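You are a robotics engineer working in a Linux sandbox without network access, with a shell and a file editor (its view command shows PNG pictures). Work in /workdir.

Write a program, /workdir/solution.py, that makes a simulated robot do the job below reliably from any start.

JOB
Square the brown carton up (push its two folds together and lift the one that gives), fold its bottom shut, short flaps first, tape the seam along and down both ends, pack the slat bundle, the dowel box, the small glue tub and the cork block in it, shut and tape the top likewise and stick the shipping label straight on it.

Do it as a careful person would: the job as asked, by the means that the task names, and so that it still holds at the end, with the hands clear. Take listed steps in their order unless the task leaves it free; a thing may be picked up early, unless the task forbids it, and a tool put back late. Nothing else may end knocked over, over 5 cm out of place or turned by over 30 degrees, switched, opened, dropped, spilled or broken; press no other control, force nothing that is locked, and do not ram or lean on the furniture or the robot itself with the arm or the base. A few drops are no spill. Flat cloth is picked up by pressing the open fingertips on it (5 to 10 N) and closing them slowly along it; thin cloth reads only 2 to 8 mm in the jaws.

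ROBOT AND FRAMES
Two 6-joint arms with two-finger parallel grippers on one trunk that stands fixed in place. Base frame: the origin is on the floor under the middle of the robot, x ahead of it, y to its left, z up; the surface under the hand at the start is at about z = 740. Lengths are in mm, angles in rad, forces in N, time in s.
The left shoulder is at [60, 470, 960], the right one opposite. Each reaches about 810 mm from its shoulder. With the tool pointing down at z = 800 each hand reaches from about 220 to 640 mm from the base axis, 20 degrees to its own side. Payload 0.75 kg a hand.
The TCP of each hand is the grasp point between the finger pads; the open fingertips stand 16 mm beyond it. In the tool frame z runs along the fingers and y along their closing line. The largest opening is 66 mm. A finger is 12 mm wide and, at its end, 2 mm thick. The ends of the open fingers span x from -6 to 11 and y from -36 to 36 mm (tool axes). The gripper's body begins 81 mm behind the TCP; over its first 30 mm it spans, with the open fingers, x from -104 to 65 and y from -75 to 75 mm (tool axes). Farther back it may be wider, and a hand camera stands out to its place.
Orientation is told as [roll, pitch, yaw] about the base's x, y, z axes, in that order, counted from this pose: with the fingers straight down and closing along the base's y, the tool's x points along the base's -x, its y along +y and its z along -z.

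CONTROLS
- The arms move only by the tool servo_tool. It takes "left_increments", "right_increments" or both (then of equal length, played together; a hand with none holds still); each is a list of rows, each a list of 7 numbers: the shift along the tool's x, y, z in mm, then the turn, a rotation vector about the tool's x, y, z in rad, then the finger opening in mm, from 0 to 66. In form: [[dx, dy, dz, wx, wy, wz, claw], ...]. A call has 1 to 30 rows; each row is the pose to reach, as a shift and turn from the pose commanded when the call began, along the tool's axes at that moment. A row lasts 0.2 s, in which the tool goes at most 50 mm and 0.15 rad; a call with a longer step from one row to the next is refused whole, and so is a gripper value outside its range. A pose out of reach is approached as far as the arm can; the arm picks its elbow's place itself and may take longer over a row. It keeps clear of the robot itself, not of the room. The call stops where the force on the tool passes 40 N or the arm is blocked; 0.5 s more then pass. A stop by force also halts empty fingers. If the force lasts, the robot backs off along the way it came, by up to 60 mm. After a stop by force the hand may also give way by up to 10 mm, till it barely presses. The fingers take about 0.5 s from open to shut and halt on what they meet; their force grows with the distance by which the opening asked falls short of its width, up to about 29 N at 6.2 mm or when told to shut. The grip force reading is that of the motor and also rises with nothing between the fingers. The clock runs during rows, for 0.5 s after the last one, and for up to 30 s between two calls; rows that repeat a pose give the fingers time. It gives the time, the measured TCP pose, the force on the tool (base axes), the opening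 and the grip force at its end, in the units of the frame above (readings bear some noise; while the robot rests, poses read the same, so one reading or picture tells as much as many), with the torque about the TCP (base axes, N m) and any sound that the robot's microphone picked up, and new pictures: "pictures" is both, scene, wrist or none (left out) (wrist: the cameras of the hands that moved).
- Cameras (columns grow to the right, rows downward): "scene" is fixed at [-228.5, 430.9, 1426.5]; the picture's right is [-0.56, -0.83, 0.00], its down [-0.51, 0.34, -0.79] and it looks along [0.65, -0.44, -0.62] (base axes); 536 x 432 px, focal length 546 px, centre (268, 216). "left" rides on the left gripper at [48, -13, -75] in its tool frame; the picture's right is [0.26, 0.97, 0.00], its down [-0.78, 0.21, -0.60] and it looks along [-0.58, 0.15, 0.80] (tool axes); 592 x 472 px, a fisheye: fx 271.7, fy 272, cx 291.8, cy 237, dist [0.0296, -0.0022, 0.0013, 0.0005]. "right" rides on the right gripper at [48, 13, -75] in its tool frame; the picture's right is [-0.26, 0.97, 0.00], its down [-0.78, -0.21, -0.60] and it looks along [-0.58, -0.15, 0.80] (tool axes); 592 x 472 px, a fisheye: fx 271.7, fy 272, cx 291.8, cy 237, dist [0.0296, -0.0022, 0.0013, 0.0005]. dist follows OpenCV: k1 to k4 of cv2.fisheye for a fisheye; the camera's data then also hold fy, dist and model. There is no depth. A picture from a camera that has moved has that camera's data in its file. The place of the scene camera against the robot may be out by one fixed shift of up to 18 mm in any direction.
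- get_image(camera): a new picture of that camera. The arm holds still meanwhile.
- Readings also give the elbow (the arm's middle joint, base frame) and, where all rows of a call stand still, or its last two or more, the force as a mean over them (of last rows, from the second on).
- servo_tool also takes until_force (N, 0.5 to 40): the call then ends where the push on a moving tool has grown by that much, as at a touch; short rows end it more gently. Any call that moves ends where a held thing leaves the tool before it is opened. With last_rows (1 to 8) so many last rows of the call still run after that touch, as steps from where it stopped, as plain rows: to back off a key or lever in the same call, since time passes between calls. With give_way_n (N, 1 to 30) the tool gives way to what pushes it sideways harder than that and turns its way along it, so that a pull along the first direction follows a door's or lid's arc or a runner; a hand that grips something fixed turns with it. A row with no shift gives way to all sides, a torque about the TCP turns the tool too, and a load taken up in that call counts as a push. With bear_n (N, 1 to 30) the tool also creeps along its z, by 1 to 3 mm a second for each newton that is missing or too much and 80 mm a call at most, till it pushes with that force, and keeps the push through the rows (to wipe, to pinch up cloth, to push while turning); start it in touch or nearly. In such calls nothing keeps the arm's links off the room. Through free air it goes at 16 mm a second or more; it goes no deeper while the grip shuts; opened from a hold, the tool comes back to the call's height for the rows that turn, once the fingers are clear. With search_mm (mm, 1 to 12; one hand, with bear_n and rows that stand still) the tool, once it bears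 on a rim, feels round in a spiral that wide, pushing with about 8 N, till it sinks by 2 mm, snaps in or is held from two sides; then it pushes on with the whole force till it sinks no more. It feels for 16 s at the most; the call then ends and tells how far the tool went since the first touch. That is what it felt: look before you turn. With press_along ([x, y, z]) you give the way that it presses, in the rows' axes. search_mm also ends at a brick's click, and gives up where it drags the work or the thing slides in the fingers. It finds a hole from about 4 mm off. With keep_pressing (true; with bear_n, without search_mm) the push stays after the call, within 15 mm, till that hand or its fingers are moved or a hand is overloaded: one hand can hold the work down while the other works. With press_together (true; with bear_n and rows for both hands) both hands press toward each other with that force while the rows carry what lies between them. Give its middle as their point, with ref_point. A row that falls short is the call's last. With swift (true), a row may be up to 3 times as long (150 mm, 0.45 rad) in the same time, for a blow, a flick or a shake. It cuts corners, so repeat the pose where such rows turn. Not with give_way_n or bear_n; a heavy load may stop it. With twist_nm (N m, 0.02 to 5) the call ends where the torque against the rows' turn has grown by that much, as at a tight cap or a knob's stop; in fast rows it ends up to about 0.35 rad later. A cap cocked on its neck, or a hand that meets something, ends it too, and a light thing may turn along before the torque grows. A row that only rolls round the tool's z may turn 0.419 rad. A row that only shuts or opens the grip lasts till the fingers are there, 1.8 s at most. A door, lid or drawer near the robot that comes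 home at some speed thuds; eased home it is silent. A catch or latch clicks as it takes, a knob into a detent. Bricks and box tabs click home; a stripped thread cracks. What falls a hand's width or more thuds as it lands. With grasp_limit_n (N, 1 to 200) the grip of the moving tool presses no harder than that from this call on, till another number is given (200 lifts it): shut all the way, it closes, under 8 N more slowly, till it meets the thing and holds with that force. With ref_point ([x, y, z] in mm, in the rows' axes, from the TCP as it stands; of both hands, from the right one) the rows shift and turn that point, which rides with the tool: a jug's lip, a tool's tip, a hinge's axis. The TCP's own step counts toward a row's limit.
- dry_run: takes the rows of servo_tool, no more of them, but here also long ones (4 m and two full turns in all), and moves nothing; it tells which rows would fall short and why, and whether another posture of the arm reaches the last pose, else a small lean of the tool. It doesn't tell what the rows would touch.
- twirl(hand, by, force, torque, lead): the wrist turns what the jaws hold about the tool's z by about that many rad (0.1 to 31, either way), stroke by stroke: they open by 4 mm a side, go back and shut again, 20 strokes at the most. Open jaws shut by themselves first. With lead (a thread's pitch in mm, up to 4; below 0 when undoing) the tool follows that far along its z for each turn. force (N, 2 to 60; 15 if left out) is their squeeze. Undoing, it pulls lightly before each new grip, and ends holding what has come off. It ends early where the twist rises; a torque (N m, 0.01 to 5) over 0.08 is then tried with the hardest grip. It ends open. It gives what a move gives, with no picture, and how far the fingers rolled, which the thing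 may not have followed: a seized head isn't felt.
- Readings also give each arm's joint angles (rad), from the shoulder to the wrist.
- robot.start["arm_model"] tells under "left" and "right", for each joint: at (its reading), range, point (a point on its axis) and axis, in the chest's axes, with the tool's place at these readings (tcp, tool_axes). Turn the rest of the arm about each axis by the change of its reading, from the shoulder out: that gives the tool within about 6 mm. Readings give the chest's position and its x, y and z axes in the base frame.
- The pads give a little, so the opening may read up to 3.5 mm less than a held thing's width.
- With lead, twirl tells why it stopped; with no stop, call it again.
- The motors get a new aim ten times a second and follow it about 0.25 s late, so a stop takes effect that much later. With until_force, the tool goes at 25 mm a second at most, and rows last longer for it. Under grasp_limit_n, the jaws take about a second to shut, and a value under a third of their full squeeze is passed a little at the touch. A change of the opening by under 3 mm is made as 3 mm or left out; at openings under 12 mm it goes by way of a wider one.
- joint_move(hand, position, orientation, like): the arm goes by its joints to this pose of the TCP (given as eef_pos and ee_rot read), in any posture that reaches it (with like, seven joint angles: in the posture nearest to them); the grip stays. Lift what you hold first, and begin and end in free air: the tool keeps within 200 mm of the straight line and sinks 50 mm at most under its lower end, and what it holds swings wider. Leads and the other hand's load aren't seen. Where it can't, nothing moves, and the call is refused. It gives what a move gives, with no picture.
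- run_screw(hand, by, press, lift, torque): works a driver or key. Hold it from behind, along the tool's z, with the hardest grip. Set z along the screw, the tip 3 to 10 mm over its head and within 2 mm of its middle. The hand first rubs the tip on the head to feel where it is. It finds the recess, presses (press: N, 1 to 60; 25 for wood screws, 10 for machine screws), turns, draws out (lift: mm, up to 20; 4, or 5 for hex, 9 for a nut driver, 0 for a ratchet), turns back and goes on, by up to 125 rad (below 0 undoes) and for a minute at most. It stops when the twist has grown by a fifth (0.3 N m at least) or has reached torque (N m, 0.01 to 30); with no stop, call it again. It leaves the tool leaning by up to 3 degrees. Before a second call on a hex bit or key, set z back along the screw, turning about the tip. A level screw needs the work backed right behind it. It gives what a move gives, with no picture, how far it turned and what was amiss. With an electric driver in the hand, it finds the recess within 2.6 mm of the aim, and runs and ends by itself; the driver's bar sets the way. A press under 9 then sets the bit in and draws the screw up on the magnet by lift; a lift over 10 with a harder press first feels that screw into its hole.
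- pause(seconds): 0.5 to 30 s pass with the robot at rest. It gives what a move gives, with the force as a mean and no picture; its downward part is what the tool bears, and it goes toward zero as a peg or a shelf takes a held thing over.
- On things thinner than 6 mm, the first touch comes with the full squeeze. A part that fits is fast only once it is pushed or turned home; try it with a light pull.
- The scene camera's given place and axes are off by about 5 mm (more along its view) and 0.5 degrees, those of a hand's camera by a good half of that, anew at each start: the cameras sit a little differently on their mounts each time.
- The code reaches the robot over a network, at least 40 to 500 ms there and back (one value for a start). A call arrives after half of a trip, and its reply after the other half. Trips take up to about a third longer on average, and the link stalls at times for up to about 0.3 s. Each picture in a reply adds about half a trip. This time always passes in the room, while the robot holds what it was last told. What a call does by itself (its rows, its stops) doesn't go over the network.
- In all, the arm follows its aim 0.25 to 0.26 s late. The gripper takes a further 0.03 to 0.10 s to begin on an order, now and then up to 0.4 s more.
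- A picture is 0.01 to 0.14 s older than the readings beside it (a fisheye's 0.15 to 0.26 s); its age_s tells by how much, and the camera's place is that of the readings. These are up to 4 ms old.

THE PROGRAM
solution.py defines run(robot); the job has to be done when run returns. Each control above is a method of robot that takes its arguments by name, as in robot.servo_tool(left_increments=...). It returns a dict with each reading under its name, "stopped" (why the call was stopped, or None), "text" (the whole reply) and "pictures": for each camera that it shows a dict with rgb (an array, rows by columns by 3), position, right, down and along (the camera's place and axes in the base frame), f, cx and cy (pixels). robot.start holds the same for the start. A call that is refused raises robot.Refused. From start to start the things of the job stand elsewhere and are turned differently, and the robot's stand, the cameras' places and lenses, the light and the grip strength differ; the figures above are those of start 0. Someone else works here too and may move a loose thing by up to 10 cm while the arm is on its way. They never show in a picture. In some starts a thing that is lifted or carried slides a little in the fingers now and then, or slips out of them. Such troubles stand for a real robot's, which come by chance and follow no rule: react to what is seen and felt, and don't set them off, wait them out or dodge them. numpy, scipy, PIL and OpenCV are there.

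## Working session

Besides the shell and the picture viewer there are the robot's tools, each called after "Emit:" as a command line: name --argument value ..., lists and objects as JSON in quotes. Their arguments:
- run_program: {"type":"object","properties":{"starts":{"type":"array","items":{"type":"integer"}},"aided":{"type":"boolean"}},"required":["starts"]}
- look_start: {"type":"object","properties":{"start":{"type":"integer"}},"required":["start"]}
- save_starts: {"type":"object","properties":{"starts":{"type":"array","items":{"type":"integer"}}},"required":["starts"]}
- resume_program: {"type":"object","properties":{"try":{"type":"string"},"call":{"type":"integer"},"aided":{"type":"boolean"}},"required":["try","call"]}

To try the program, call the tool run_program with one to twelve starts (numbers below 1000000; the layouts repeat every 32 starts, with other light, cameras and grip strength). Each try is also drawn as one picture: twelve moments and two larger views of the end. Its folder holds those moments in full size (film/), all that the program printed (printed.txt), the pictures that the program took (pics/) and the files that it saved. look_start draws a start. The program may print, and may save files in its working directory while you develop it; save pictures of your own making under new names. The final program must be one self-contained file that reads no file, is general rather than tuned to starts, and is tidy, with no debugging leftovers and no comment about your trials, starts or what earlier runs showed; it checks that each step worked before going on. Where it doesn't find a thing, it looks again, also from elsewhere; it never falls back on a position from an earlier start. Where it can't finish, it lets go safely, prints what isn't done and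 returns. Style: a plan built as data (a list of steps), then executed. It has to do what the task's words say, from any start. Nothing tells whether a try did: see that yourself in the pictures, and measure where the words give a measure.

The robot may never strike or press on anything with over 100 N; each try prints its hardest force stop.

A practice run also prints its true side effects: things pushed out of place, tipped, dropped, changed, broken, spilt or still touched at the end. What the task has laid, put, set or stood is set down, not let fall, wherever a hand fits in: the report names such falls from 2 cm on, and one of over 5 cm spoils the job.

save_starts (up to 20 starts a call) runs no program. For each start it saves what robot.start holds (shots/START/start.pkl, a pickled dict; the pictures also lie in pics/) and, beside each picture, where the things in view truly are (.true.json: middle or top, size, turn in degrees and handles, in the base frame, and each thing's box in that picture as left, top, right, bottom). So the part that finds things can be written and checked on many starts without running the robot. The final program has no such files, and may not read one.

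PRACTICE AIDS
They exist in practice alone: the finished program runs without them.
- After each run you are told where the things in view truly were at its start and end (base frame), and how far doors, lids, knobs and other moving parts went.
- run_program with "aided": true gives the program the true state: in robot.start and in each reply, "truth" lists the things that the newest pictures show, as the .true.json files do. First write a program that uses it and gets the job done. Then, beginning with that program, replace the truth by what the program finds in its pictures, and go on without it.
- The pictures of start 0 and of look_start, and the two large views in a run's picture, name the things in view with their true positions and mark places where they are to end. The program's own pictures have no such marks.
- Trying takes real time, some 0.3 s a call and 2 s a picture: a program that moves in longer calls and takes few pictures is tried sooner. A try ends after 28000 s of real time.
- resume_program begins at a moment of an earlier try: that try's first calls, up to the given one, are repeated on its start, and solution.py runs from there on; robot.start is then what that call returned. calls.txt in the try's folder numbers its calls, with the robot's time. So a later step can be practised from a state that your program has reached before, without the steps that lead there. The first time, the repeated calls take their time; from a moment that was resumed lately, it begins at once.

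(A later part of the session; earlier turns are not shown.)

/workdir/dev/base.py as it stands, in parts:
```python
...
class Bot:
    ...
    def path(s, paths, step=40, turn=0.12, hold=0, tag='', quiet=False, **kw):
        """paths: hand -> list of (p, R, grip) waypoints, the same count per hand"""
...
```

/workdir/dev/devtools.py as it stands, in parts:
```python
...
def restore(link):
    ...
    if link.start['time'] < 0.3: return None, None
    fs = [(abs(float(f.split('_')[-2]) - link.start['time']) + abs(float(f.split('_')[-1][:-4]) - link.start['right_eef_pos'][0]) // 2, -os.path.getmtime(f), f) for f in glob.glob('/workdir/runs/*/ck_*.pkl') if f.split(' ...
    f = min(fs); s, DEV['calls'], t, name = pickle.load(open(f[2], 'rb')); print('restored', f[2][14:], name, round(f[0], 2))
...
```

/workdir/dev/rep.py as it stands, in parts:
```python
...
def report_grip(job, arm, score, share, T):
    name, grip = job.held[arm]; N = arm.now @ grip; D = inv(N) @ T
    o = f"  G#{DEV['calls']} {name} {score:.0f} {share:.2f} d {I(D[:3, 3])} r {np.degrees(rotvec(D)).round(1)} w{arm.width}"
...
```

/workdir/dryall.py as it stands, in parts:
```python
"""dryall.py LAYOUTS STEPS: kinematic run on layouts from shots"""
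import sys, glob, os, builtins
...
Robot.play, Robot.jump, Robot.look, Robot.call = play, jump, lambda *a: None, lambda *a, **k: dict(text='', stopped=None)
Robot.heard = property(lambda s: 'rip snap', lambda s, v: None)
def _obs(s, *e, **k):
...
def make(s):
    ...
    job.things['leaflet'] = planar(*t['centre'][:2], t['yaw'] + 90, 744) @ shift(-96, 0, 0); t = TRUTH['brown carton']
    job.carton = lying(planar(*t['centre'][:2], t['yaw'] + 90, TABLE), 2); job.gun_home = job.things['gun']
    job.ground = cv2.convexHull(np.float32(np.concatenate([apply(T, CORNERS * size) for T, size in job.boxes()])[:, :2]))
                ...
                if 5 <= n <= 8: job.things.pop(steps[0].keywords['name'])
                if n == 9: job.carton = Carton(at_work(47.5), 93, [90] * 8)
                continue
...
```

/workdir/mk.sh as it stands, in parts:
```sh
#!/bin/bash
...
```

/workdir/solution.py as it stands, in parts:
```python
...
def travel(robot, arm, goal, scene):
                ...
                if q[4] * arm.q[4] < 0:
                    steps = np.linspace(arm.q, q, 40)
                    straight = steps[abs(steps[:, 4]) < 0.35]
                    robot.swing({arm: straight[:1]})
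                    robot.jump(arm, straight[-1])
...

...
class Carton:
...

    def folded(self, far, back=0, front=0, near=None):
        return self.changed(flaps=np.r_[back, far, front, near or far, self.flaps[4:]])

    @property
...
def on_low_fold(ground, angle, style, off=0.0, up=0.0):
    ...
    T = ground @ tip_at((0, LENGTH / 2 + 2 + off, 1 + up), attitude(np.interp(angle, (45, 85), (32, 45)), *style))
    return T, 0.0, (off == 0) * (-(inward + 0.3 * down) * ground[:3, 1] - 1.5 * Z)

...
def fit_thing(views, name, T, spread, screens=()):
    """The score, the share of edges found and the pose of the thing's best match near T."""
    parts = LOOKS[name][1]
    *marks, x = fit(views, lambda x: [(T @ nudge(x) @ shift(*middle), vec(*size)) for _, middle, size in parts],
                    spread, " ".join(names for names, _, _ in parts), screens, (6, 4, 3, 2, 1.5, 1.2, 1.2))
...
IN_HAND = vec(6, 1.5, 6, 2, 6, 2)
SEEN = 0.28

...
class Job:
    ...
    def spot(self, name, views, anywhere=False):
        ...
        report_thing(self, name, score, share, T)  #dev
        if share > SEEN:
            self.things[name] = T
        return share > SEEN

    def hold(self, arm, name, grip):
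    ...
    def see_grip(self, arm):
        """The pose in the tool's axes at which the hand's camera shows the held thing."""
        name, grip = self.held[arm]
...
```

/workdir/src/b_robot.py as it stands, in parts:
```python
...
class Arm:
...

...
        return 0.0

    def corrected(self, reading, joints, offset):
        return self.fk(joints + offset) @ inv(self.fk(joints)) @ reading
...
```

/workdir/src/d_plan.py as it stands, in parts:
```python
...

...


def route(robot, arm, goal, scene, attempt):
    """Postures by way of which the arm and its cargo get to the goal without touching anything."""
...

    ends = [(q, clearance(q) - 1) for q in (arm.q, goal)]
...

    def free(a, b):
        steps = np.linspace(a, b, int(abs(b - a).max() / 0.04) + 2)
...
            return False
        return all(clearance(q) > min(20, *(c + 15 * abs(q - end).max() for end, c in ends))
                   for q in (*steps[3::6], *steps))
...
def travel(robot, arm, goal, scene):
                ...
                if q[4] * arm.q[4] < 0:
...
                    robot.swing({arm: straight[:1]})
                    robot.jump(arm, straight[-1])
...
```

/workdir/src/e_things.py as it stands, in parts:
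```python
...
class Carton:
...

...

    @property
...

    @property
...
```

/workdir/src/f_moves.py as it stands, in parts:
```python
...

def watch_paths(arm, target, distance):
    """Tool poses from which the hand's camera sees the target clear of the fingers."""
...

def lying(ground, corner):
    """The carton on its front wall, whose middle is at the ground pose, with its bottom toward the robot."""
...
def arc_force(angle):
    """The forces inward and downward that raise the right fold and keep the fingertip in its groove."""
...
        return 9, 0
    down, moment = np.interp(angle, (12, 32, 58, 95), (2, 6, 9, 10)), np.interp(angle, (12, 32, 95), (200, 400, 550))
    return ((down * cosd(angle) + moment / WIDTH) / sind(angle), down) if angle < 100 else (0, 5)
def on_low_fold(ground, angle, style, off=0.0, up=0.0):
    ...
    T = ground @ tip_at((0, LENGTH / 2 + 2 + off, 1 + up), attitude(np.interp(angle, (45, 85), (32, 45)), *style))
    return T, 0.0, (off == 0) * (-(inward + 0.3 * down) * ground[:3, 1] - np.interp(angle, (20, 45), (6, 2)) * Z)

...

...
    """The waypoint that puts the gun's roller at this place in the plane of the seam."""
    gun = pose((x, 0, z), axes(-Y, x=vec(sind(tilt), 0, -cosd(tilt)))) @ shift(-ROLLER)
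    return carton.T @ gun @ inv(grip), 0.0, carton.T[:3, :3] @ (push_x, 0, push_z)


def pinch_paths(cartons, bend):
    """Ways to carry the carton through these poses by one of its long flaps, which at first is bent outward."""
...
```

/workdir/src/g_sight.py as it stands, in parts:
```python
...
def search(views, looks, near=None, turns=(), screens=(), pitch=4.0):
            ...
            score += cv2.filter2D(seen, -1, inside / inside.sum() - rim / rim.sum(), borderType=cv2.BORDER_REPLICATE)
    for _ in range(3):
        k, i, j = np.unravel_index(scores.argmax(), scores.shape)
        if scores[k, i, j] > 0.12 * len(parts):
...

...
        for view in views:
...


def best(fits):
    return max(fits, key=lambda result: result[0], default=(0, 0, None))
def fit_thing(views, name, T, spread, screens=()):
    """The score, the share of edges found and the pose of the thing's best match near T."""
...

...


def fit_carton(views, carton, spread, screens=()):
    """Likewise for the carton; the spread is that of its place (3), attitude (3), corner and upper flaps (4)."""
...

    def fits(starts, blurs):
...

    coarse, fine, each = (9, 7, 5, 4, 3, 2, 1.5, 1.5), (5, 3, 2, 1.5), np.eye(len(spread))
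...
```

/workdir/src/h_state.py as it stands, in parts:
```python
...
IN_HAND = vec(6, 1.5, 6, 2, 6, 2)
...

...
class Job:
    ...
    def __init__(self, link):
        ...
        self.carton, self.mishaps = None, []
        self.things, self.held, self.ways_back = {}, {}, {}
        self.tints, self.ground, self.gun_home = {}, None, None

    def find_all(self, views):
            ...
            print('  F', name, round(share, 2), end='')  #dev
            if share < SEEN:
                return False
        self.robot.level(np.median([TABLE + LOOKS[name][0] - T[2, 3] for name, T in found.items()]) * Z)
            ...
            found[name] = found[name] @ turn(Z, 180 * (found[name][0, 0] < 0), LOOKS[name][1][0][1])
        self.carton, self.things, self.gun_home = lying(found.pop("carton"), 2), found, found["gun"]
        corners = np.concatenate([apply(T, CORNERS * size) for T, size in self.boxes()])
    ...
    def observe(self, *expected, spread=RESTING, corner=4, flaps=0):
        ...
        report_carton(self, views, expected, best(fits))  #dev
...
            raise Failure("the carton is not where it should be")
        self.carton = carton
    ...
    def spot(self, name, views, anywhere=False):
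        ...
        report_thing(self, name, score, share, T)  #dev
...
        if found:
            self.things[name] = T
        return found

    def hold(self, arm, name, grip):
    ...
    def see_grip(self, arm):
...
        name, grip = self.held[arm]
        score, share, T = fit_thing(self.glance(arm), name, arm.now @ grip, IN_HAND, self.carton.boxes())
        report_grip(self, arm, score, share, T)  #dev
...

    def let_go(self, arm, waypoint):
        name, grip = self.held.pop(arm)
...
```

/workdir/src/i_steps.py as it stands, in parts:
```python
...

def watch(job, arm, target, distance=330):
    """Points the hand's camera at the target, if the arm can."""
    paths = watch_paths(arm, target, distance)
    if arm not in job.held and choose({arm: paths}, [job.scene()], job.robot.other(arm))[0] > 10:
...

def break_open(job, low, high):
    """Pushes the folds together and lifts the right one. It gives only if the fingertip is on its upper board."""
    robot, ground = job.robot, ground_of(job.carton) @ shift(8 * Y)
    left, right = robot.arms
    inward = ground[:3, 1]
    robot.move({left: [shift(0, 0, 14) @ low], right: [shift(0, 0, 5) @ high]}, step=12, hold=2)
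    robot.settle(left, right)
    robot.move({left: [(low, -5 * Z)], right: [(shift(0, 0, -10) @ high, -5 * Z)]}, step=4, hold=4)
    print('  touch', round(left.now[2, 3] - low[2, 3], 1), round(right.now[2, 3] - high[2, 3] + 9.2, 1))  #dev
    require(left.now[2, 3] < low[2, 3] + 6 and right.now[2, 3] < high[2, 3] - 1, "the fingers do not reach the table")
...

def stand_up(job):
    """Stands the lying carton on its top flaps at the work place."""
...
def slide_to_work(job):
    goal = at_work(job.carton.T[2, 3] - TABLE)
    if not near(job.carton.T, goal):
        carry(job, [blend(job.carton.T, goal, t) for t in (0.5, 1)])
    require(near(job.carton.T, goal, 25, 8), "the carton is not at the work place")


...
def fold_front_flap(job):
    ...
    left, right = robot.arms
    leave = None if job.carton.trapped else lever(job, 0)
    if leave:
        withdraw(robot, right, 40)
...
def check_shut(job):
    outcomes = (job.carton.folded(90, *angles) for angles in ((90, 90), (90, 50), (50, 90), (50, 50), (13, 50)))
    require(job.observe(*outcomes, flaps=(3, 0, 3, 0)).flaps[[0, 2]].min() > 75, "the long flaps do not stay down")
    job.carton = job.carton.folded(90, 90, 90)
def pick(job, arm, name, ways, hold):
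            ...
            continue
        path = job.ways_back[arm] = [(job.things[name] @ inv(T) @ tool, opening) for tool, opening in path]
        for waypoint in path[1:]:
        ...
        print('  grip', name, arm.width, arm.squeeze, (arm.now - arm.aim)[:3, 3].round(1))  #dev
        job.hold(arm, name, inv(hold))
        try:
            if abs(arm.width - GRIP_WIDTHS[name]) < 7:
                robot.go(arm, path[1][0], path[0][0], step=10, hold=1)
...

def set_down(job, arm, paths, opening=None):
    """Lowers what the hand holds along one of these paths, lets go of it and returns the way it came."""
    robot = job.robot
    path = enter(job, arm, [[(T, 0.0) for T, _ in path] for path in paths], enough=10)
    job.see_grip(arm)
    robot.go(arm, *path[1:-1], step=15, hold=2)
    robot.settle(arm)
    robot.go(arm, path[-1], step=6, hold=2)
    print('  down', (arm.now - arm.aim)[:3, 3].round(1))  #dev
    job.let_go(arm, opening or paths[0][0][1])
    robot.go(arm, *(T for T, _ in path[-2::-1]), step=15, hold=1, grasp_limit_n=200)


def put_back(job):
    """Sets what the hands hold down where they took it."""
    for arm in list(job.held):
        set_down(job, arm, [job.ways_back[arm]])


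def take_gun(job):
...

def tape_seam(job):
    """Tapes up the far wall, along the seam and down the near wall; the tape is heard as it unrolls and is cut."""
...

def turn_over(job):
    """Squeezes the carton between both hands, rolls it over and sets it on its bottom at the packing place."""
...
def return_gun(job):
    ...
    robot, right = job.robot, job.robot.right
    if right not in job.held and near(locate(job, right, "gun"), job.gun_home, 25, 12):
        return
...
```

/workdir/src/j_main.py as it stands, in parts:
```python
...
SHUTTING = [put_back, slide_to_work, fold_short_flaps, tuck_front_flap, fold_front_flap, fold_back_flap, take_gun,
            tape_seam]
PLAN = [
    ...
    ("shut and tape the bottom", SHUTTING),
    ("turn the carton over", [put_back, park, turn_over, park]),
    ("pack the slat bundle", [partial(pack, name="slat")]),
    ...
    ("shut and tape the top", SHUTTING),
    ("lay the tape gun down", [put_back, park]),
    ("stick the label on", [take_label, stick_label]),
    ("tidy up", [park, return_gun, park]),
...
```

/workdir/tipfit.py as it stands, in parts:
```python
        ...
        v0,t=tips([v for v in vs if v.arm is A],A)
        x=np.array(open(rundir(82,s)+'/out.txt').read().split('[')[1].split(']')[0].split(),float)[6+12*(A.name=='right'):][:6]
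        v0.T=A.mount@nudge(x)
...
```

View /workdir/v/a.png

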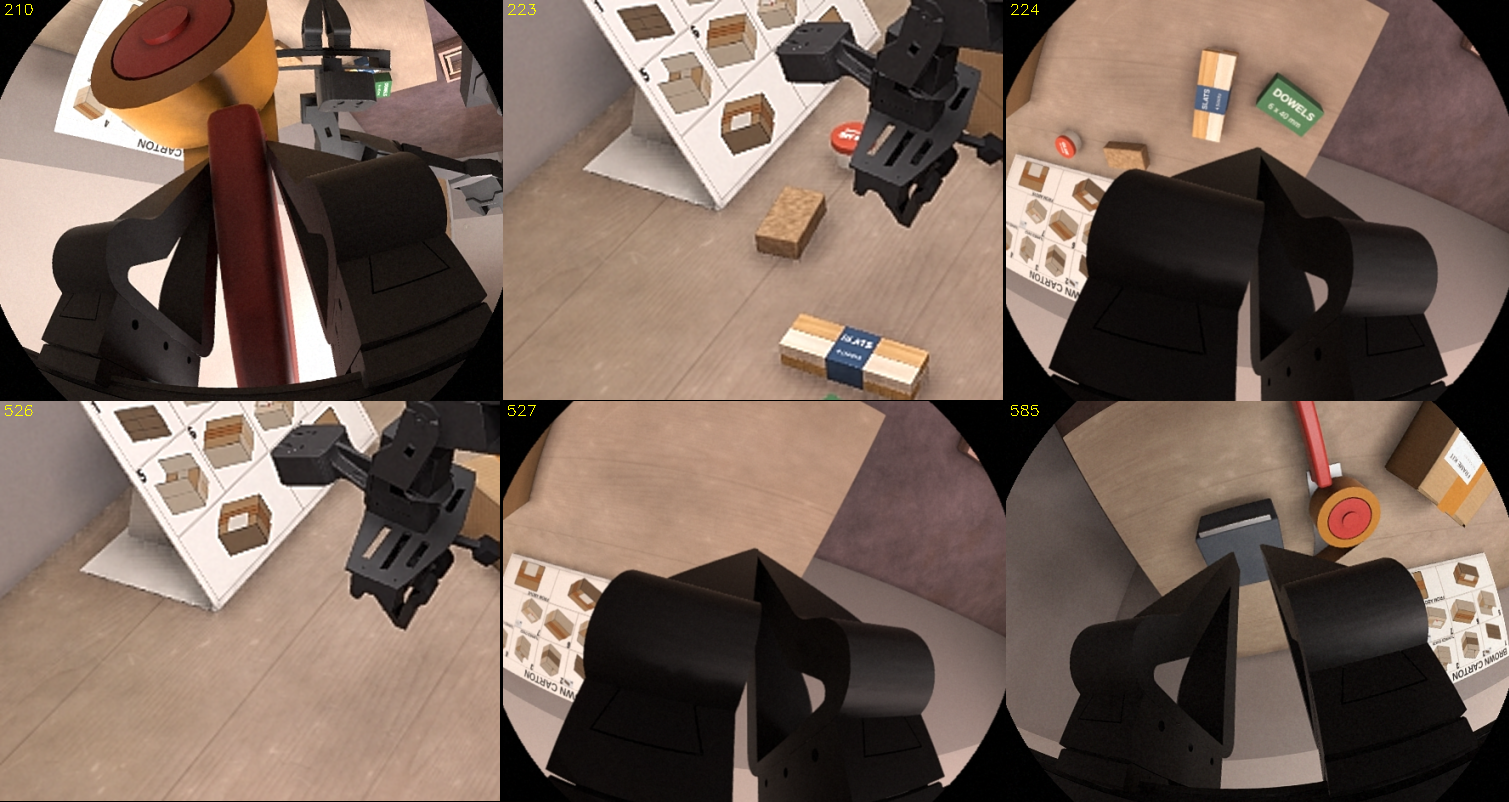

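```bash
cd /workdir && python3 - <<'E'
from sub import *
# ---- robot: how hard an arm can push
sub('src/b_robot.py','''    def corrected(self,''','''    def strength(self, T, way):
        """How hard (N) the hand can push that way before its command is so far off that it counts as blocked."""
        for q in self.postures(T):
            J = self.jacobian(q)[1][:3]
            return 62 / norm(J @ np.radians(self.SAG * (way @ J) / 1000))
        return 0.0

    def corrected(self,''')
# ---- flips away from things
sub('src/d_plan.py','''    ends = [(q, clearance(q) - 1) for q in (arm.q, goal)]

    def free(a, b):
        steps = np.linspace(a, b, int(abs(b - a).max() / 0.04) + 2)
''','''    ends = [(q, clearance(q) - 1) for q in (arm.q, goal)]
    flip_room = np.array([(0, 0, 0, (norm(arm.cargo[:, :3]) + arm.cargo[:, 3] + 30).max(initial=0) + 45 * attempt)])

    def free(a, b):
        steps = np.linspace(a, b, int(abs(b - a).max() / 0.04) + 2)
        if a[4] * b[4] < 0 and any(scene.distance(placed(arm.fk(q), flip_room)) < 0 for q in straight_wrist(steps)):
            return False
''')
sub('src/d_plan.py','''                    steps = np.linspace(arm.q, q, 40)
                    straight = steps[abs(steps[:, 4]) < 0.35]
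''','''                    straight = straight_wrist(np.linspace(arm.q, q, 40))
''')
sub('src/d_plan.py','''def route(robot''','''def straight_wrist(postures):
    return postures[abs(postures[:, 4]) < 0.35]


def route(robot''')
# ---- carton
sub('src/e_things.py','''    def folded(self, far, back=0, front=0, near=None):
        return self.changed(flaps=np.r_[back, far, front, near or far, self.flaps[4:]])
''','''    def folded(self, far, back=0, front=0, nearer=None):
        """The same carton with its upper flaps at these angles; the short ones are the far and the nearer one."""
        return self.changed(flaps=np.r_[back, far, front, nearer or far, self.flaps[4:]])

    @property
    def shut(self):
        return self.flaps[[0, 2]].min() > 75
''')
# ---- squaring poses
sub('src/f_moves.py','''    down, moment = np.interp(angle, (12, 32, 58, 95)''','''    if angle < 7:
        return 9, 0
    down, moment = np.interp(angle, (12, 32, 58, 95)''')
sub('src/f_moves.py','''(-(inward + 0.3 * down) * ground[:3, 1] - 1.5 * Z)''','''(-(inward + 0.3 * down) * ground[:3, 1] - np.interp(angle, (20, 45), (6, 2)) * Z)''')
cut('src/f_moves.py','def roller_at','def pinch_paths','''def roller_at(carton, grip, x, z, tilt, push_x=0.0, push_z=0.0):
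    """The waypoint that puts the gun's roller at this place in the plane of the seam."""
    gun = pose((x, 0, z), axes(-Y, x=vec(sind(tilt), 0, -cosd(tilt)))) @ shift(-ROLLER)
    return carton.T @ gun @ inv(grip), 0.0, carton.T[:3, :3] @ (push_x, 0, push_z)


''')
# ---- sight
sub('src/g_sight.py','''def best(fits):''','''def colour_misses(views, boxes, names, screens):
    """For each box, how many of its points are seen in a colour other than its own, and how many are seen at all."""
    counts, screens = np.zeros((2, len(boxes))), Solids(screens)
    for i, ((T, size), own) in enumerate(zip(boxes, names)):
        shares = [(0.3,) if side == min(size) else (-0.33, 0, 0.33) for side in size]
        points = apply(T, size * list(itertools.product(*shares)))
        for view in views:
            colours = sample(view.colours, view.project(points), cv2.INTER_NEAREST)
            colours = colours[(colours > 0) & ~screens.hide(points, view.eye)]
            counts[:, i] += (~among(colours, own)).sum(), len(colours)
    return counts


def best(fits):''')
cut('src/g_sight.py','''    parts = LOOKS[name][1]
    *marks''','def fit_carton','''    def model(x):
        return [(T @ nudge(x) @ shift(*middle), vec(*size)) for _, middle, size in LOOKS[name][1]]

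    names = [own for own, _, _ in LOOKS[name][1]]
    score, share, x = fit(views, model, spread, " ".join(names), screens, (6, 5, 4, 3, 2, 1.5, 1.2, 1.2))
    wrong, seen = colour_misses(views, model(x), names, screens)
    likely = (wrong < 0.7 * seen + 1).all()
    return score - 100 * (not likely), share * likely, T @ nudge(x)


''')
sub('src/g_sight.py','''    def fits(starts, blurs):
        return [fit(views, lambda x: varied(x).boxes(), spread, CARD, screens, blurs, start) for start in starts]
''','''    def fits(starts, blurs):
        for start in starts:
            score, share, x = fit(views, lambda x: varied(x).boxes(), spread, CARD, screens, blurs, start)
            wrong, _ = colour_misses(views, varied(x).boxes(), itertools.repeat(CARD + " white"), screens)
            yield score - 2 * wrong.sum(), share, x
''')
# ---- state
sub('src/h_state.py','''        if share < SEEN:
            raise Failure("the carton is not''','''        if share < SURE:
            raise Failure("the carton is not''')
sub('src/h_state.py','SEEN = 0.28','SEEN, SURE = 0.28, 0.36')
sub('src/h_state.py','''        if share > SEEN:
            self.things[name] = T
        return share > SEEN
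''','''        found = share > (SEEN if gap(T, guesses[0])[0] < 8 else SURE)
        if found:
            self.things[name] = T
        return found
''')
cut('src/h_state.py','''        """The pose in the tool's axes at which''','    def let_go','''        """Sees how the held thing has slid and turned between the pads, and gives its pose in the tool's axes."""
        name, grip = self.held[arm]
        score, share, T = fit_thing(self.glance(arm), name, arm.now @ grip, IN_HAND, self.carton.boxes())
        report_grip(self, arm, score, share, T)  #dev
        if share > SURE:
            slid = inv(arm.now @ grip) @ T
            self.hold(arm, name, grip @ pose(slid[:3, 3] * (X + Z), from_rotvec(rotvec(slid) * Y)))
        return self.held[arm][1]

''')
E
python3 - <<'E'
import sys; sys.path.insert(0,'/workdir')
from o2 import *
for xy,yaw,F in (((516,-37),-2,22),((433,25),0,29),((425,41),18,22)):
    g=planar(*xy,yaw,740); print(F,[round(a.strength(f(g,2,(0,0))[0],g[:3,1]),1) for a,f in ((LA,on_low_fold),(RA,on_high_fold))])
E
```

```text
22 [np.float64(17.0), np.float64(21.7)]
29 [np.float64(26.3), np.float64(27.7)]
22 [np.float64(44.4), np.float64(17.5)]
```

```bash
cd /workdir && python3 - <<'E'
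from sub import *
cut('src/b_robot.py','    def strength(','    def corrected(','')
sub('src/f_moves.py','''    if angle < 7:
        return 9, 0
''','')
cut('src/i_steps.py','def break_open','def stand_up','''def break_open(job, paths):
    """Pushes the folds together and lifts the right one, which gives only if it is pushed between its two boards."""
    robot, ground = job.robot, ground_of(job.carton) @ shift(8 * Y)
    (left, low), (right, high) = ((arm, paths[arm][1][0]) for arm in robot.arms)
    inward = ground[:3, 1]

    def squeeze(force):
        robot.move({left: [-force * inward - 7 * Z], right: [force * inward]}, hold=4)

    robot.move({left: [shift(0, 0, 14) @ low], right: [shift(0, 0, 5) @ high]}, step=12, hold=2)
    robot.settle(left, right)
    robot.move({left: [(low, -7 * Z)], right: [(shift(0, 0, -10) @ high, -4 * Z)]}, step=4, hold=4)
    level = right.now[2, 3] + 8
    print('  touch', round(left.now[2, 3] - low[2, 3], 1), round(right.now[2, 3] - high[2, 3] + 9.2, 1))  #dev
    if left.now[2, 3] < low[2, 3] + 5 and level < high[2, 3] + 4:
        start = shift(0, 0, level - high[2, 3]) @ high
        robot.go(right, (start, 0 * Z), shift(16 * inward) @ start, step=5, hold=2)
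        for force in (0, 0, 0, 4):
            if abs(level - right.now[2, 3]) > 0.4:
                robot.go(right, shift((level - right.now[2, 3]) * Z + inward) @ right.aim, hold=1)
        squeeze(9)
        print('  contact', round(right.now[2, 3] - level, 1), round((right.now - high - left.now + low)[:3, 3] @ inward, 1))  #dev
        if abs(right.now[2, 3] - level - 0.5) < 2.2 and (right.now - high - left.now + low)[:3, 3] @ inward < 27:
            robot.go(right, shift(0, 0, 24) @ right.aim, step=4, hold=1)
            for force in (18, 23):
                squeeze(force - 3)
                squeeze(force)
                if job.observe(lying(ground, 12), lying(ground @ turn(X, -4, LENGTH / 2 * Y), 2), corner=3).corner > 7:
                    return True
            squeeze(9)
            robot.go(right, shift(0, 0, -22) @ right.aim, step=4)
    robot.move({arm: [0 * Z, paths[arm][1], paths[arm][0]] for arm in robot.arms}, step=10)
    return False


def square_up(job):
    """Opens the lying carton well past square, since its creases spring back. Meanwhile it slides to the right."""
    robot = job.robot
    left, right = robot.arms
    if job.carton.corner > 75:
        return
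    flat = job.carton.corner < 7
    angles = [a for a in (20, 32, 45, 58, 70, 82, 92, 105, 117, 129, 140) if a > job.carton.corner + 5]

    def ways(carton, slide):
        ground = ground_of(carton)
        stages = [(ground, 2 if flat else carton.corner)]
        stages += [(ground @ shift(0, 8 - np.interp(a, (angles[0] - 8, 92), (0, slide)), 0), a) for a in angles]
        cartons = [lying(*stage) for stage in (stages[0], *stages)]
        cartons += [lying(stages[-1][0], angle) for angle in (120, 104, 104, 95, 88, 84)]
        return dict(zip(robot.arms, squaring_paths(stages))), cartons

    slide = max((130, 170, 90, 210, 50, 0),
                key=lambda slide: margin_of(job, *ways(job.carton, slide)) - abs(slide - 130 * flat) / 20)
    print('  slide', slide)  #dev
    for _ in range(5):
        paths = approach(job, lambda carton: ways(carton, slide))
        end = ground_of(ways(job.carton, slide)[1][-1])
        if not flat:
            robot.move(part(paths, 0, 2), step=10, hold=2)
            robot.settle(left, right)
        if not flat or break_open(job, paths):
            break
        job.observe(lying(ground_of(job.carton), 2))
    else:
        raise Failure("the fold does not give")
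    job.mishaps = [*(lying(end, corner) for corner in (84, 2, 20, 40, 62)), lying(ground_of(job.carton), 2)]
    last = len(paths[left]) - 3
    robot.move(part(paths, 2, last), step=7, hold=2)
    robot.move({left: [0 * Z], right: [-16 * Z + 2 * end[:3, 1]]}, hold=2)
    rel(job, '95', left, right)  #dev
    robot.go(left, *paths[left][last:], step=15)
    robot.go(right, *paths[right][last:-6], step=8, hold=6)
    robot.go(right, *paths[right][-6:], step=7, hold=2)
    require(job.observe(*job.mishaps, corner=7).corner > 75, "the carton springs back")


''')
sub('src/i_steps.py','''        for force in (0, 0, 0, 4):
''','''        for _ in range(3):
''')
sub('src/i_steps.py','''    if not near(job.carton.T, goal):
        carry(job, [blend(job.carton.T, goal, t) for t in (0.5, 1)])
    require(near(job.carton.T, goal, 25, 8), "the carton is not at the work place")
''','''    if not near(job.carton.T, goal) and not job.carton.trapped:
        carry(job, [blend(job.carton.T, goal, t) for t in (0.5, 1)])
        require(near(job.carton.T, goal, 25, 8), "the carton is not at the work place")
''')
sub('src/i_steps.py','''    leave = None if job.carton.trapped else lever(job, 0)
''','''    if job.carton.shut:
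        return
    leave = None if job.carton.trapped else lever(job, 0)
''')
sub('src/i_steps.py','''    left, right = robot.arms

    def ways(carton):
        return ({left: back_flap_paths''','''    left, right = robot.arms
    if job.carton.shut:
        return

    def ways(carton):
        return ({left: back_flap_paths''')
sub('src/i_steps.py','''flaps=(3, 0, 3, 0)).flaps[[0, 2]].min() > 75, "the long''','''flaps=(3, 0, 3, 0)).shut, "the long''')
cut('src/i_steps.py','def set_down','def put_back','''def set_down(job, arm, paths, opening=None):
    """Lowers what the hand holds along one of these paths, lets go of it and returns the way it came."""
    robot = job.robot
    path = enter(job, arm, [[(T, 0.0) for T, _ in path] for path in paths], enough=10)
    name, grip = job.held[arm][0], job.see_grip(arm)
    meant, real = ([apply(T, CORNERS * size) for T, size in boxes_of(name, path[-1][0] @ grip)]
                   for grip in (job.first_grips[arm], grip))
    slid = np.mean(meant, (0, 1)) - np.mean(real, (0, 1))
    slid[2] = (slid[2] + np.min(meant, (0, 1))[2] - np.min(real, (0, 1))[2]) / 2
    poses = [shift(slid) @ T for T, _ in path]
    robot.go(arm, *poses[:-1], step=15, hold=2)
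    robot.settle(arm)
    robot.go(arm, poses[-1], step=6, hold=2)
    print('  down', I(slid), '|', I((arm.now - arm.aim)[:3, 3]))  #dev
    job.let_go(arm, opening or paths[0][0][1])
    robot.go(arm, *poses[-2::-1], step=15, hold=1, grasp_limit_n=200)


''')
sub('src/i_steps.py','''        job.hold(arm, name, inv(hold))
''','''        job.hold(arm, name, inv(hold))
        job.first_grips[arm] = inv(hold)
''')
sub('src/i_steps.py','''        path = job.ways_back[arm] = [(job''','''        job.homes.setdefault(name, job.things[name])
        path = job.ways_back[arm] = [(job''')
sub('src/i_steps.py','job.gun_home','job.homes["gun"]')
sub('src/h_state.py','''self.things, self.held, self.ways_back = {}, {}, {}
        self.tints, self.ground, self.gun_home = {}, None, None''','''self.things, self.homes = {}, {}
        self.held, self.first_grips, self.ways_back = {}, {}, {}
        self.tints, self.ground = {}, None''')
sub('src/h_state.py','''self.carton, self.things, self.gun_home = lying(found.pop("carton"), 2), found, found["gun"]''','''self.carton, self.things = lying(found.pop("carton"), 2), found''')
sub('dryall.py',"; job.gun_home = job.things['gun']","")
sub('dryall.py',"'rip snap'","'rip ' * 5 + 'snap'")
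sub('dryall.py',"                if n == 9: job.carton","                if n == 9: job.homes.setdefault('gun', job.things['gun']); job.carton")
cut('src/i_steps.py','def tape_seam','def turn_over','''def pin(job):
    """The left hand pins the shut carton to the table, out of the gun's way."""
    left = job.robot.left
    job.robot.go(left, *approach(job, lambda carton: ({left: pin_paths(carton)}, ()))[left], step=8, hold=1)


def roll(job, *places):
    """Takes the gun's roller through these places; gives what is heard meanwhile."""
    robot, right = job.robot, job.robot.right
    robot.heard = ""
    robot.go(right, *(roller_at(job.carton, job.held[right][1], *place) for place in places), step=5, hold=3)
    if not right.push.any():
        robot.settle(right, within=3)
    'DRY' in globals() or print('  s', I(places[-1]), '|', I((right.now - right.aim)[:3, 3] @ job.carton.T[:3, :3]), right.width, robot.heard.replace('heard: ', ' '))  #dev
    return robot.heard


def lay_tape(job, start, end, push, rips):
    """Presses tape on from one place of the roller to another, harder each time until it is heard to unroll."""
    start, end, push = vec(*start), vec(*end), vec(*push)
    off = np.r_[-12 * unit(push), 0]
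    for force in (push, 1.25 * push, 1.5 * push):
        roll(job, start + off)
        job.observe()
        job.see_grip(job.robot.right)
        roll(job, start + off)
        heard = roll(job, start, (*start, *force), (*end, *force))
        roll(job, end, end + off)
        if heard.count("rip") >= rips:
            return
    raise Failure("the tape does not stick")


def tape_seam(job):
    """Tapes up the far wall, along the seam and down the near wall, and tips the gun onto its blade."""
    robot = job.robot
    left, right = robot.arms
    if not left.push.any():
        pin(job)
    outline = [(145, -8, -2), (130, 72, 0), (35, 59, 10)]
    enter(job, right, [[roller_at(job.carton, job.see_grip(right), *place) for place in outline]])
    lay_tape(job, (126, -8, -2), (126, 40, -2), (-10, 0), rips=2)
    roll(job, (134, 72, 0))
    lay_tape(job, (94, 59, 8), (28, 59, 10), (0, -14), rips=3)
    withdraw(robot, left)
    pin(job)
    lay_tape(job, (28, 59, 10), (-106, 59, 12), (0, -14), rips=4)
    roll(job, (-134, 68, 45))
    lay_tape(job, (-126, 42, 62), (-126, 0, 62), (8, 0), rips=2)
    roll(job, (-126, 2, 62), (-126, 2, 62, 8))
    require(any("snap" in roll(job, (-126, 2, *cut)) for cut in ((46, 8), (40, 10), (34, 13))), "the tape is not cut")
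    away = (-150, 0, 40), (-145, 85, 36), (60, 120, 10)
    robot.go(right, *(roller_at(job.carton, job.held[right][1], *place) for place in away), step=12)
    withdraw(robot, left)
    check_shut(job)


def check_tape(job):
    for arm, x in zip(job.robot.arms, (-1, 1)):
        watch(job, arm, apply(job.carton.T, (x * LENGTH / 2, 0, 30)), 260, x * job.carton.T[:3, 0])
    job.observe()


''')
sub('src/i_steps.py','''    enter(job, right, [[roller_at(job.carton, job.see_grip(right), *place) for place in outline]])''','''    enter(job, right, [[roller_at(job.carton, job.held[right][1], *place) for place in outline]])''')
sub('src/i_steps.py','''def watch(job, arm, target, distance=330):
    """Points the hand's camera at the target, if the arm can."""
    paths = watch_paths(arm, target, distance)''','''def watch(job, arm, target, distance=330, side=None):
    """Points the hand's camera at the target from this side, or else from the shoulder's, if the arm can."""
    paths = watch_paths(arm, target, distance, arm.shoulder - target if side is None else side)''')
cut('src/f_moves.py','def watch_paths','def lying','''def watch_paths(arm, target, distance, side):
    """Tool poses from which the hand's camera sees the target from about this side, clear of the fingers."""
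    paths = []
    for aside, slope, roll in itertools.product((0, 30, -30, 60, -60), (55, 42, 70), (0, 180, 90, -90)):
        out = rot(Z, heading(side) + aside) @ rot(Y, -slope) @ X
        R = axes(-out, x=-Z) @ rot(Z, roll) @ rot(Y, 12)
        paths.append([(pose(target + distance * out, R) @ shift(-arm.mount[:3, 3]), 66.0)])
    return paths


''')
sub('src/j_main.py','''            tape_seam]''','''            tape_seam, put_back, check_tape]''')
sub('src/j_main.py','''[put_back, park, turn_over, park]''','''[park, turn_over, park]''')
sub('src/j_main.py','''    ("lay the tape gun down", [put_back, park]),
    ("stick the label on", [take_label, stick_label]),''','''    ("stick the label on", [park, take_label, stick_label]),''')
sub('dev/rep.py',"name, grip = job.held[arm]; N = arm.now @ grip;","name, grip = job.held[arm]; N = arm.now @ job.first_grips[arm];")
E
./mk.sh rep y1 && ./da.sh '[0,5,8,15,9,2]'
```

```text
0 |1: |2:   slide 130 12 19 |3: 6 16 18 15 6 20 20 8 20 19 |4: 11 |5: 10 0 0 |6: 10 3 3 |7: 10 6 6 |8: 10 4 4 |9: 20 6 5 16 20 20 7 20 20 8 20 20 |10: 10 20 18 19 18 |11:
2 |1:   style 35 0   spot slat 8.0 (array([435., 415.]), 45) 9 10   spot gun 10.0 (array([ 505., -290.]), -15) 6 10 |2:   slide 130 15 9 |3: 6 16 18 15 8 20 20 10 20 19 |4: 11 |5: 10 0 0 |6: 10 3 3 |7: 10 6 6 |8: 10 4 4 |9: 20 6 5 16 20 20 8 20 20 10 20 20 |10: 10 20 18 19 18 |11: 19 8 9
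5 |1:   style 50 0   spot slat 8.0 (array([585., 465.]), 90) 9 10   spot gun 2.3 (array([ 580., -190.]), 30) 7 6 |2:   slide 130 14 19 |3: 6 16 18 15 2 20 20 5 20 19 |4: 11 |5: 10 0 0 |6: 10 3 3 |7: 10 6 6 |8: 8 4 4 |9: 20 6 5 16 20 20 3 20 20 5 20 20 |10: 10 20 18 19 18 |11: 19 3 10
8 |1: |2:   slide 130 10 19 |3: 6 16 18 15 7 20 20 10 20 19 |4: 11 |5: 10 0 0 |6: 10 3 3 |7: 10 6 6 |8: 10 4 4 |9: 20 6 5 16 20 20 7 20 20 10 20 20 |10: 10 20 18 19 18 |11:
9 |1:   style 35 0   spot slat 8.0 (array([410., 240.]), 0) 10 10   spot gun 10.0 (array([ 580., -390.]), -15) 6 10 |2:   slide 130 10 19 |3: 6 16 18 15 7 20 20 10 20 19 |4: 11 |5: 10 0 0 |6: 10 3 3 |7: 10 6 6 |8: 10 4 4 |9: 20 6 5 16 20 20 7 20 20 10 20 20 |10: 10 20 18 19 18 |11: 19 7 9
15 |1:   spot gun 9.7 (array([ 555., -290.]), -15) 7 10 |2:   slide 130 15 19 |3: 6 16 18 15 7 20 20 10 20 19 |4: 11 |5: 10 0 0 |6: 10 3 3 |7:   style 43 0   spot tub 8.0 (array([460., 390.]), 45) 6 10 10 6 6 |8: 10 4 4 |9: 20 6 5 16 20 20 7 20 20 8 20 20 |10: 10 20 14 19 18 |11: 19 7 9
```

```bash
cd /workdir && sed -i 's/\broll(job/guide_roller(job/g' src/i_steps.py && ./mk.sh rep y1 && cat > f.py <<'E'
"""f.py [run] [start] : compact view of out.txt files (anomalies only; A=1 for all)"""
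import sys, glob, os, re
n = int(sys.argv[1]) if len(sys.argv) > 1 else max(int(d[:3]) for d in os.listdir('/workdir/runs'))
skip = os.environ.get('SKIP', '').split(',')
for d in sorted(glob.glob(f"/workdir/runs/{n:03d}_start{sys.argv[2] if len(sys.argv) > 2 else '*'}")):
    o = ['\n==' + d[14:]]
    for l in open(d + '/out.txt'):
        l = re.sub(r' +', ' ', re.sub(r'array|np.float64|[][()]', '', l)).strip().replace('. ', ' '); w = l.split()
        if not w or w[0].split('#')[0] in skip: continue
        if not os.environ.get('A'):
            if w[0] == 'pick' and float(w[1]) > -0.5 or w[0] in ('rise', 'style') or l == 'slide 130' or 'heard: snap' in l: continue
            if w[0] == 'F' and min(map(float, w[2::3])) > .35: continue
            if w[0] == 'found' and max(map(float, w[2::2])) < 3: continue
            if w[0][:2] == 'C#' and 'TRUE' not in l and float(w[2]) > .42: continue
            if w[0][:2] == 'L#' and float(w[3]) > .4 and 'TILT' not in l and ('e' not in w or max(abs(int(x.strip('y'))) for x in w[w.index('e') + 1:]) < 4): continue
        if w[0] == 'CK': l = f"<{w[2]} {w[4]}>"
        o.append(l.replace('rip, ', 'r').replace('rip', 'r').replace('stopped in row', 'row')[:300])
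    print(o[0]); print('; '.join(o[1:]))
E
```

```text
(no output)
```

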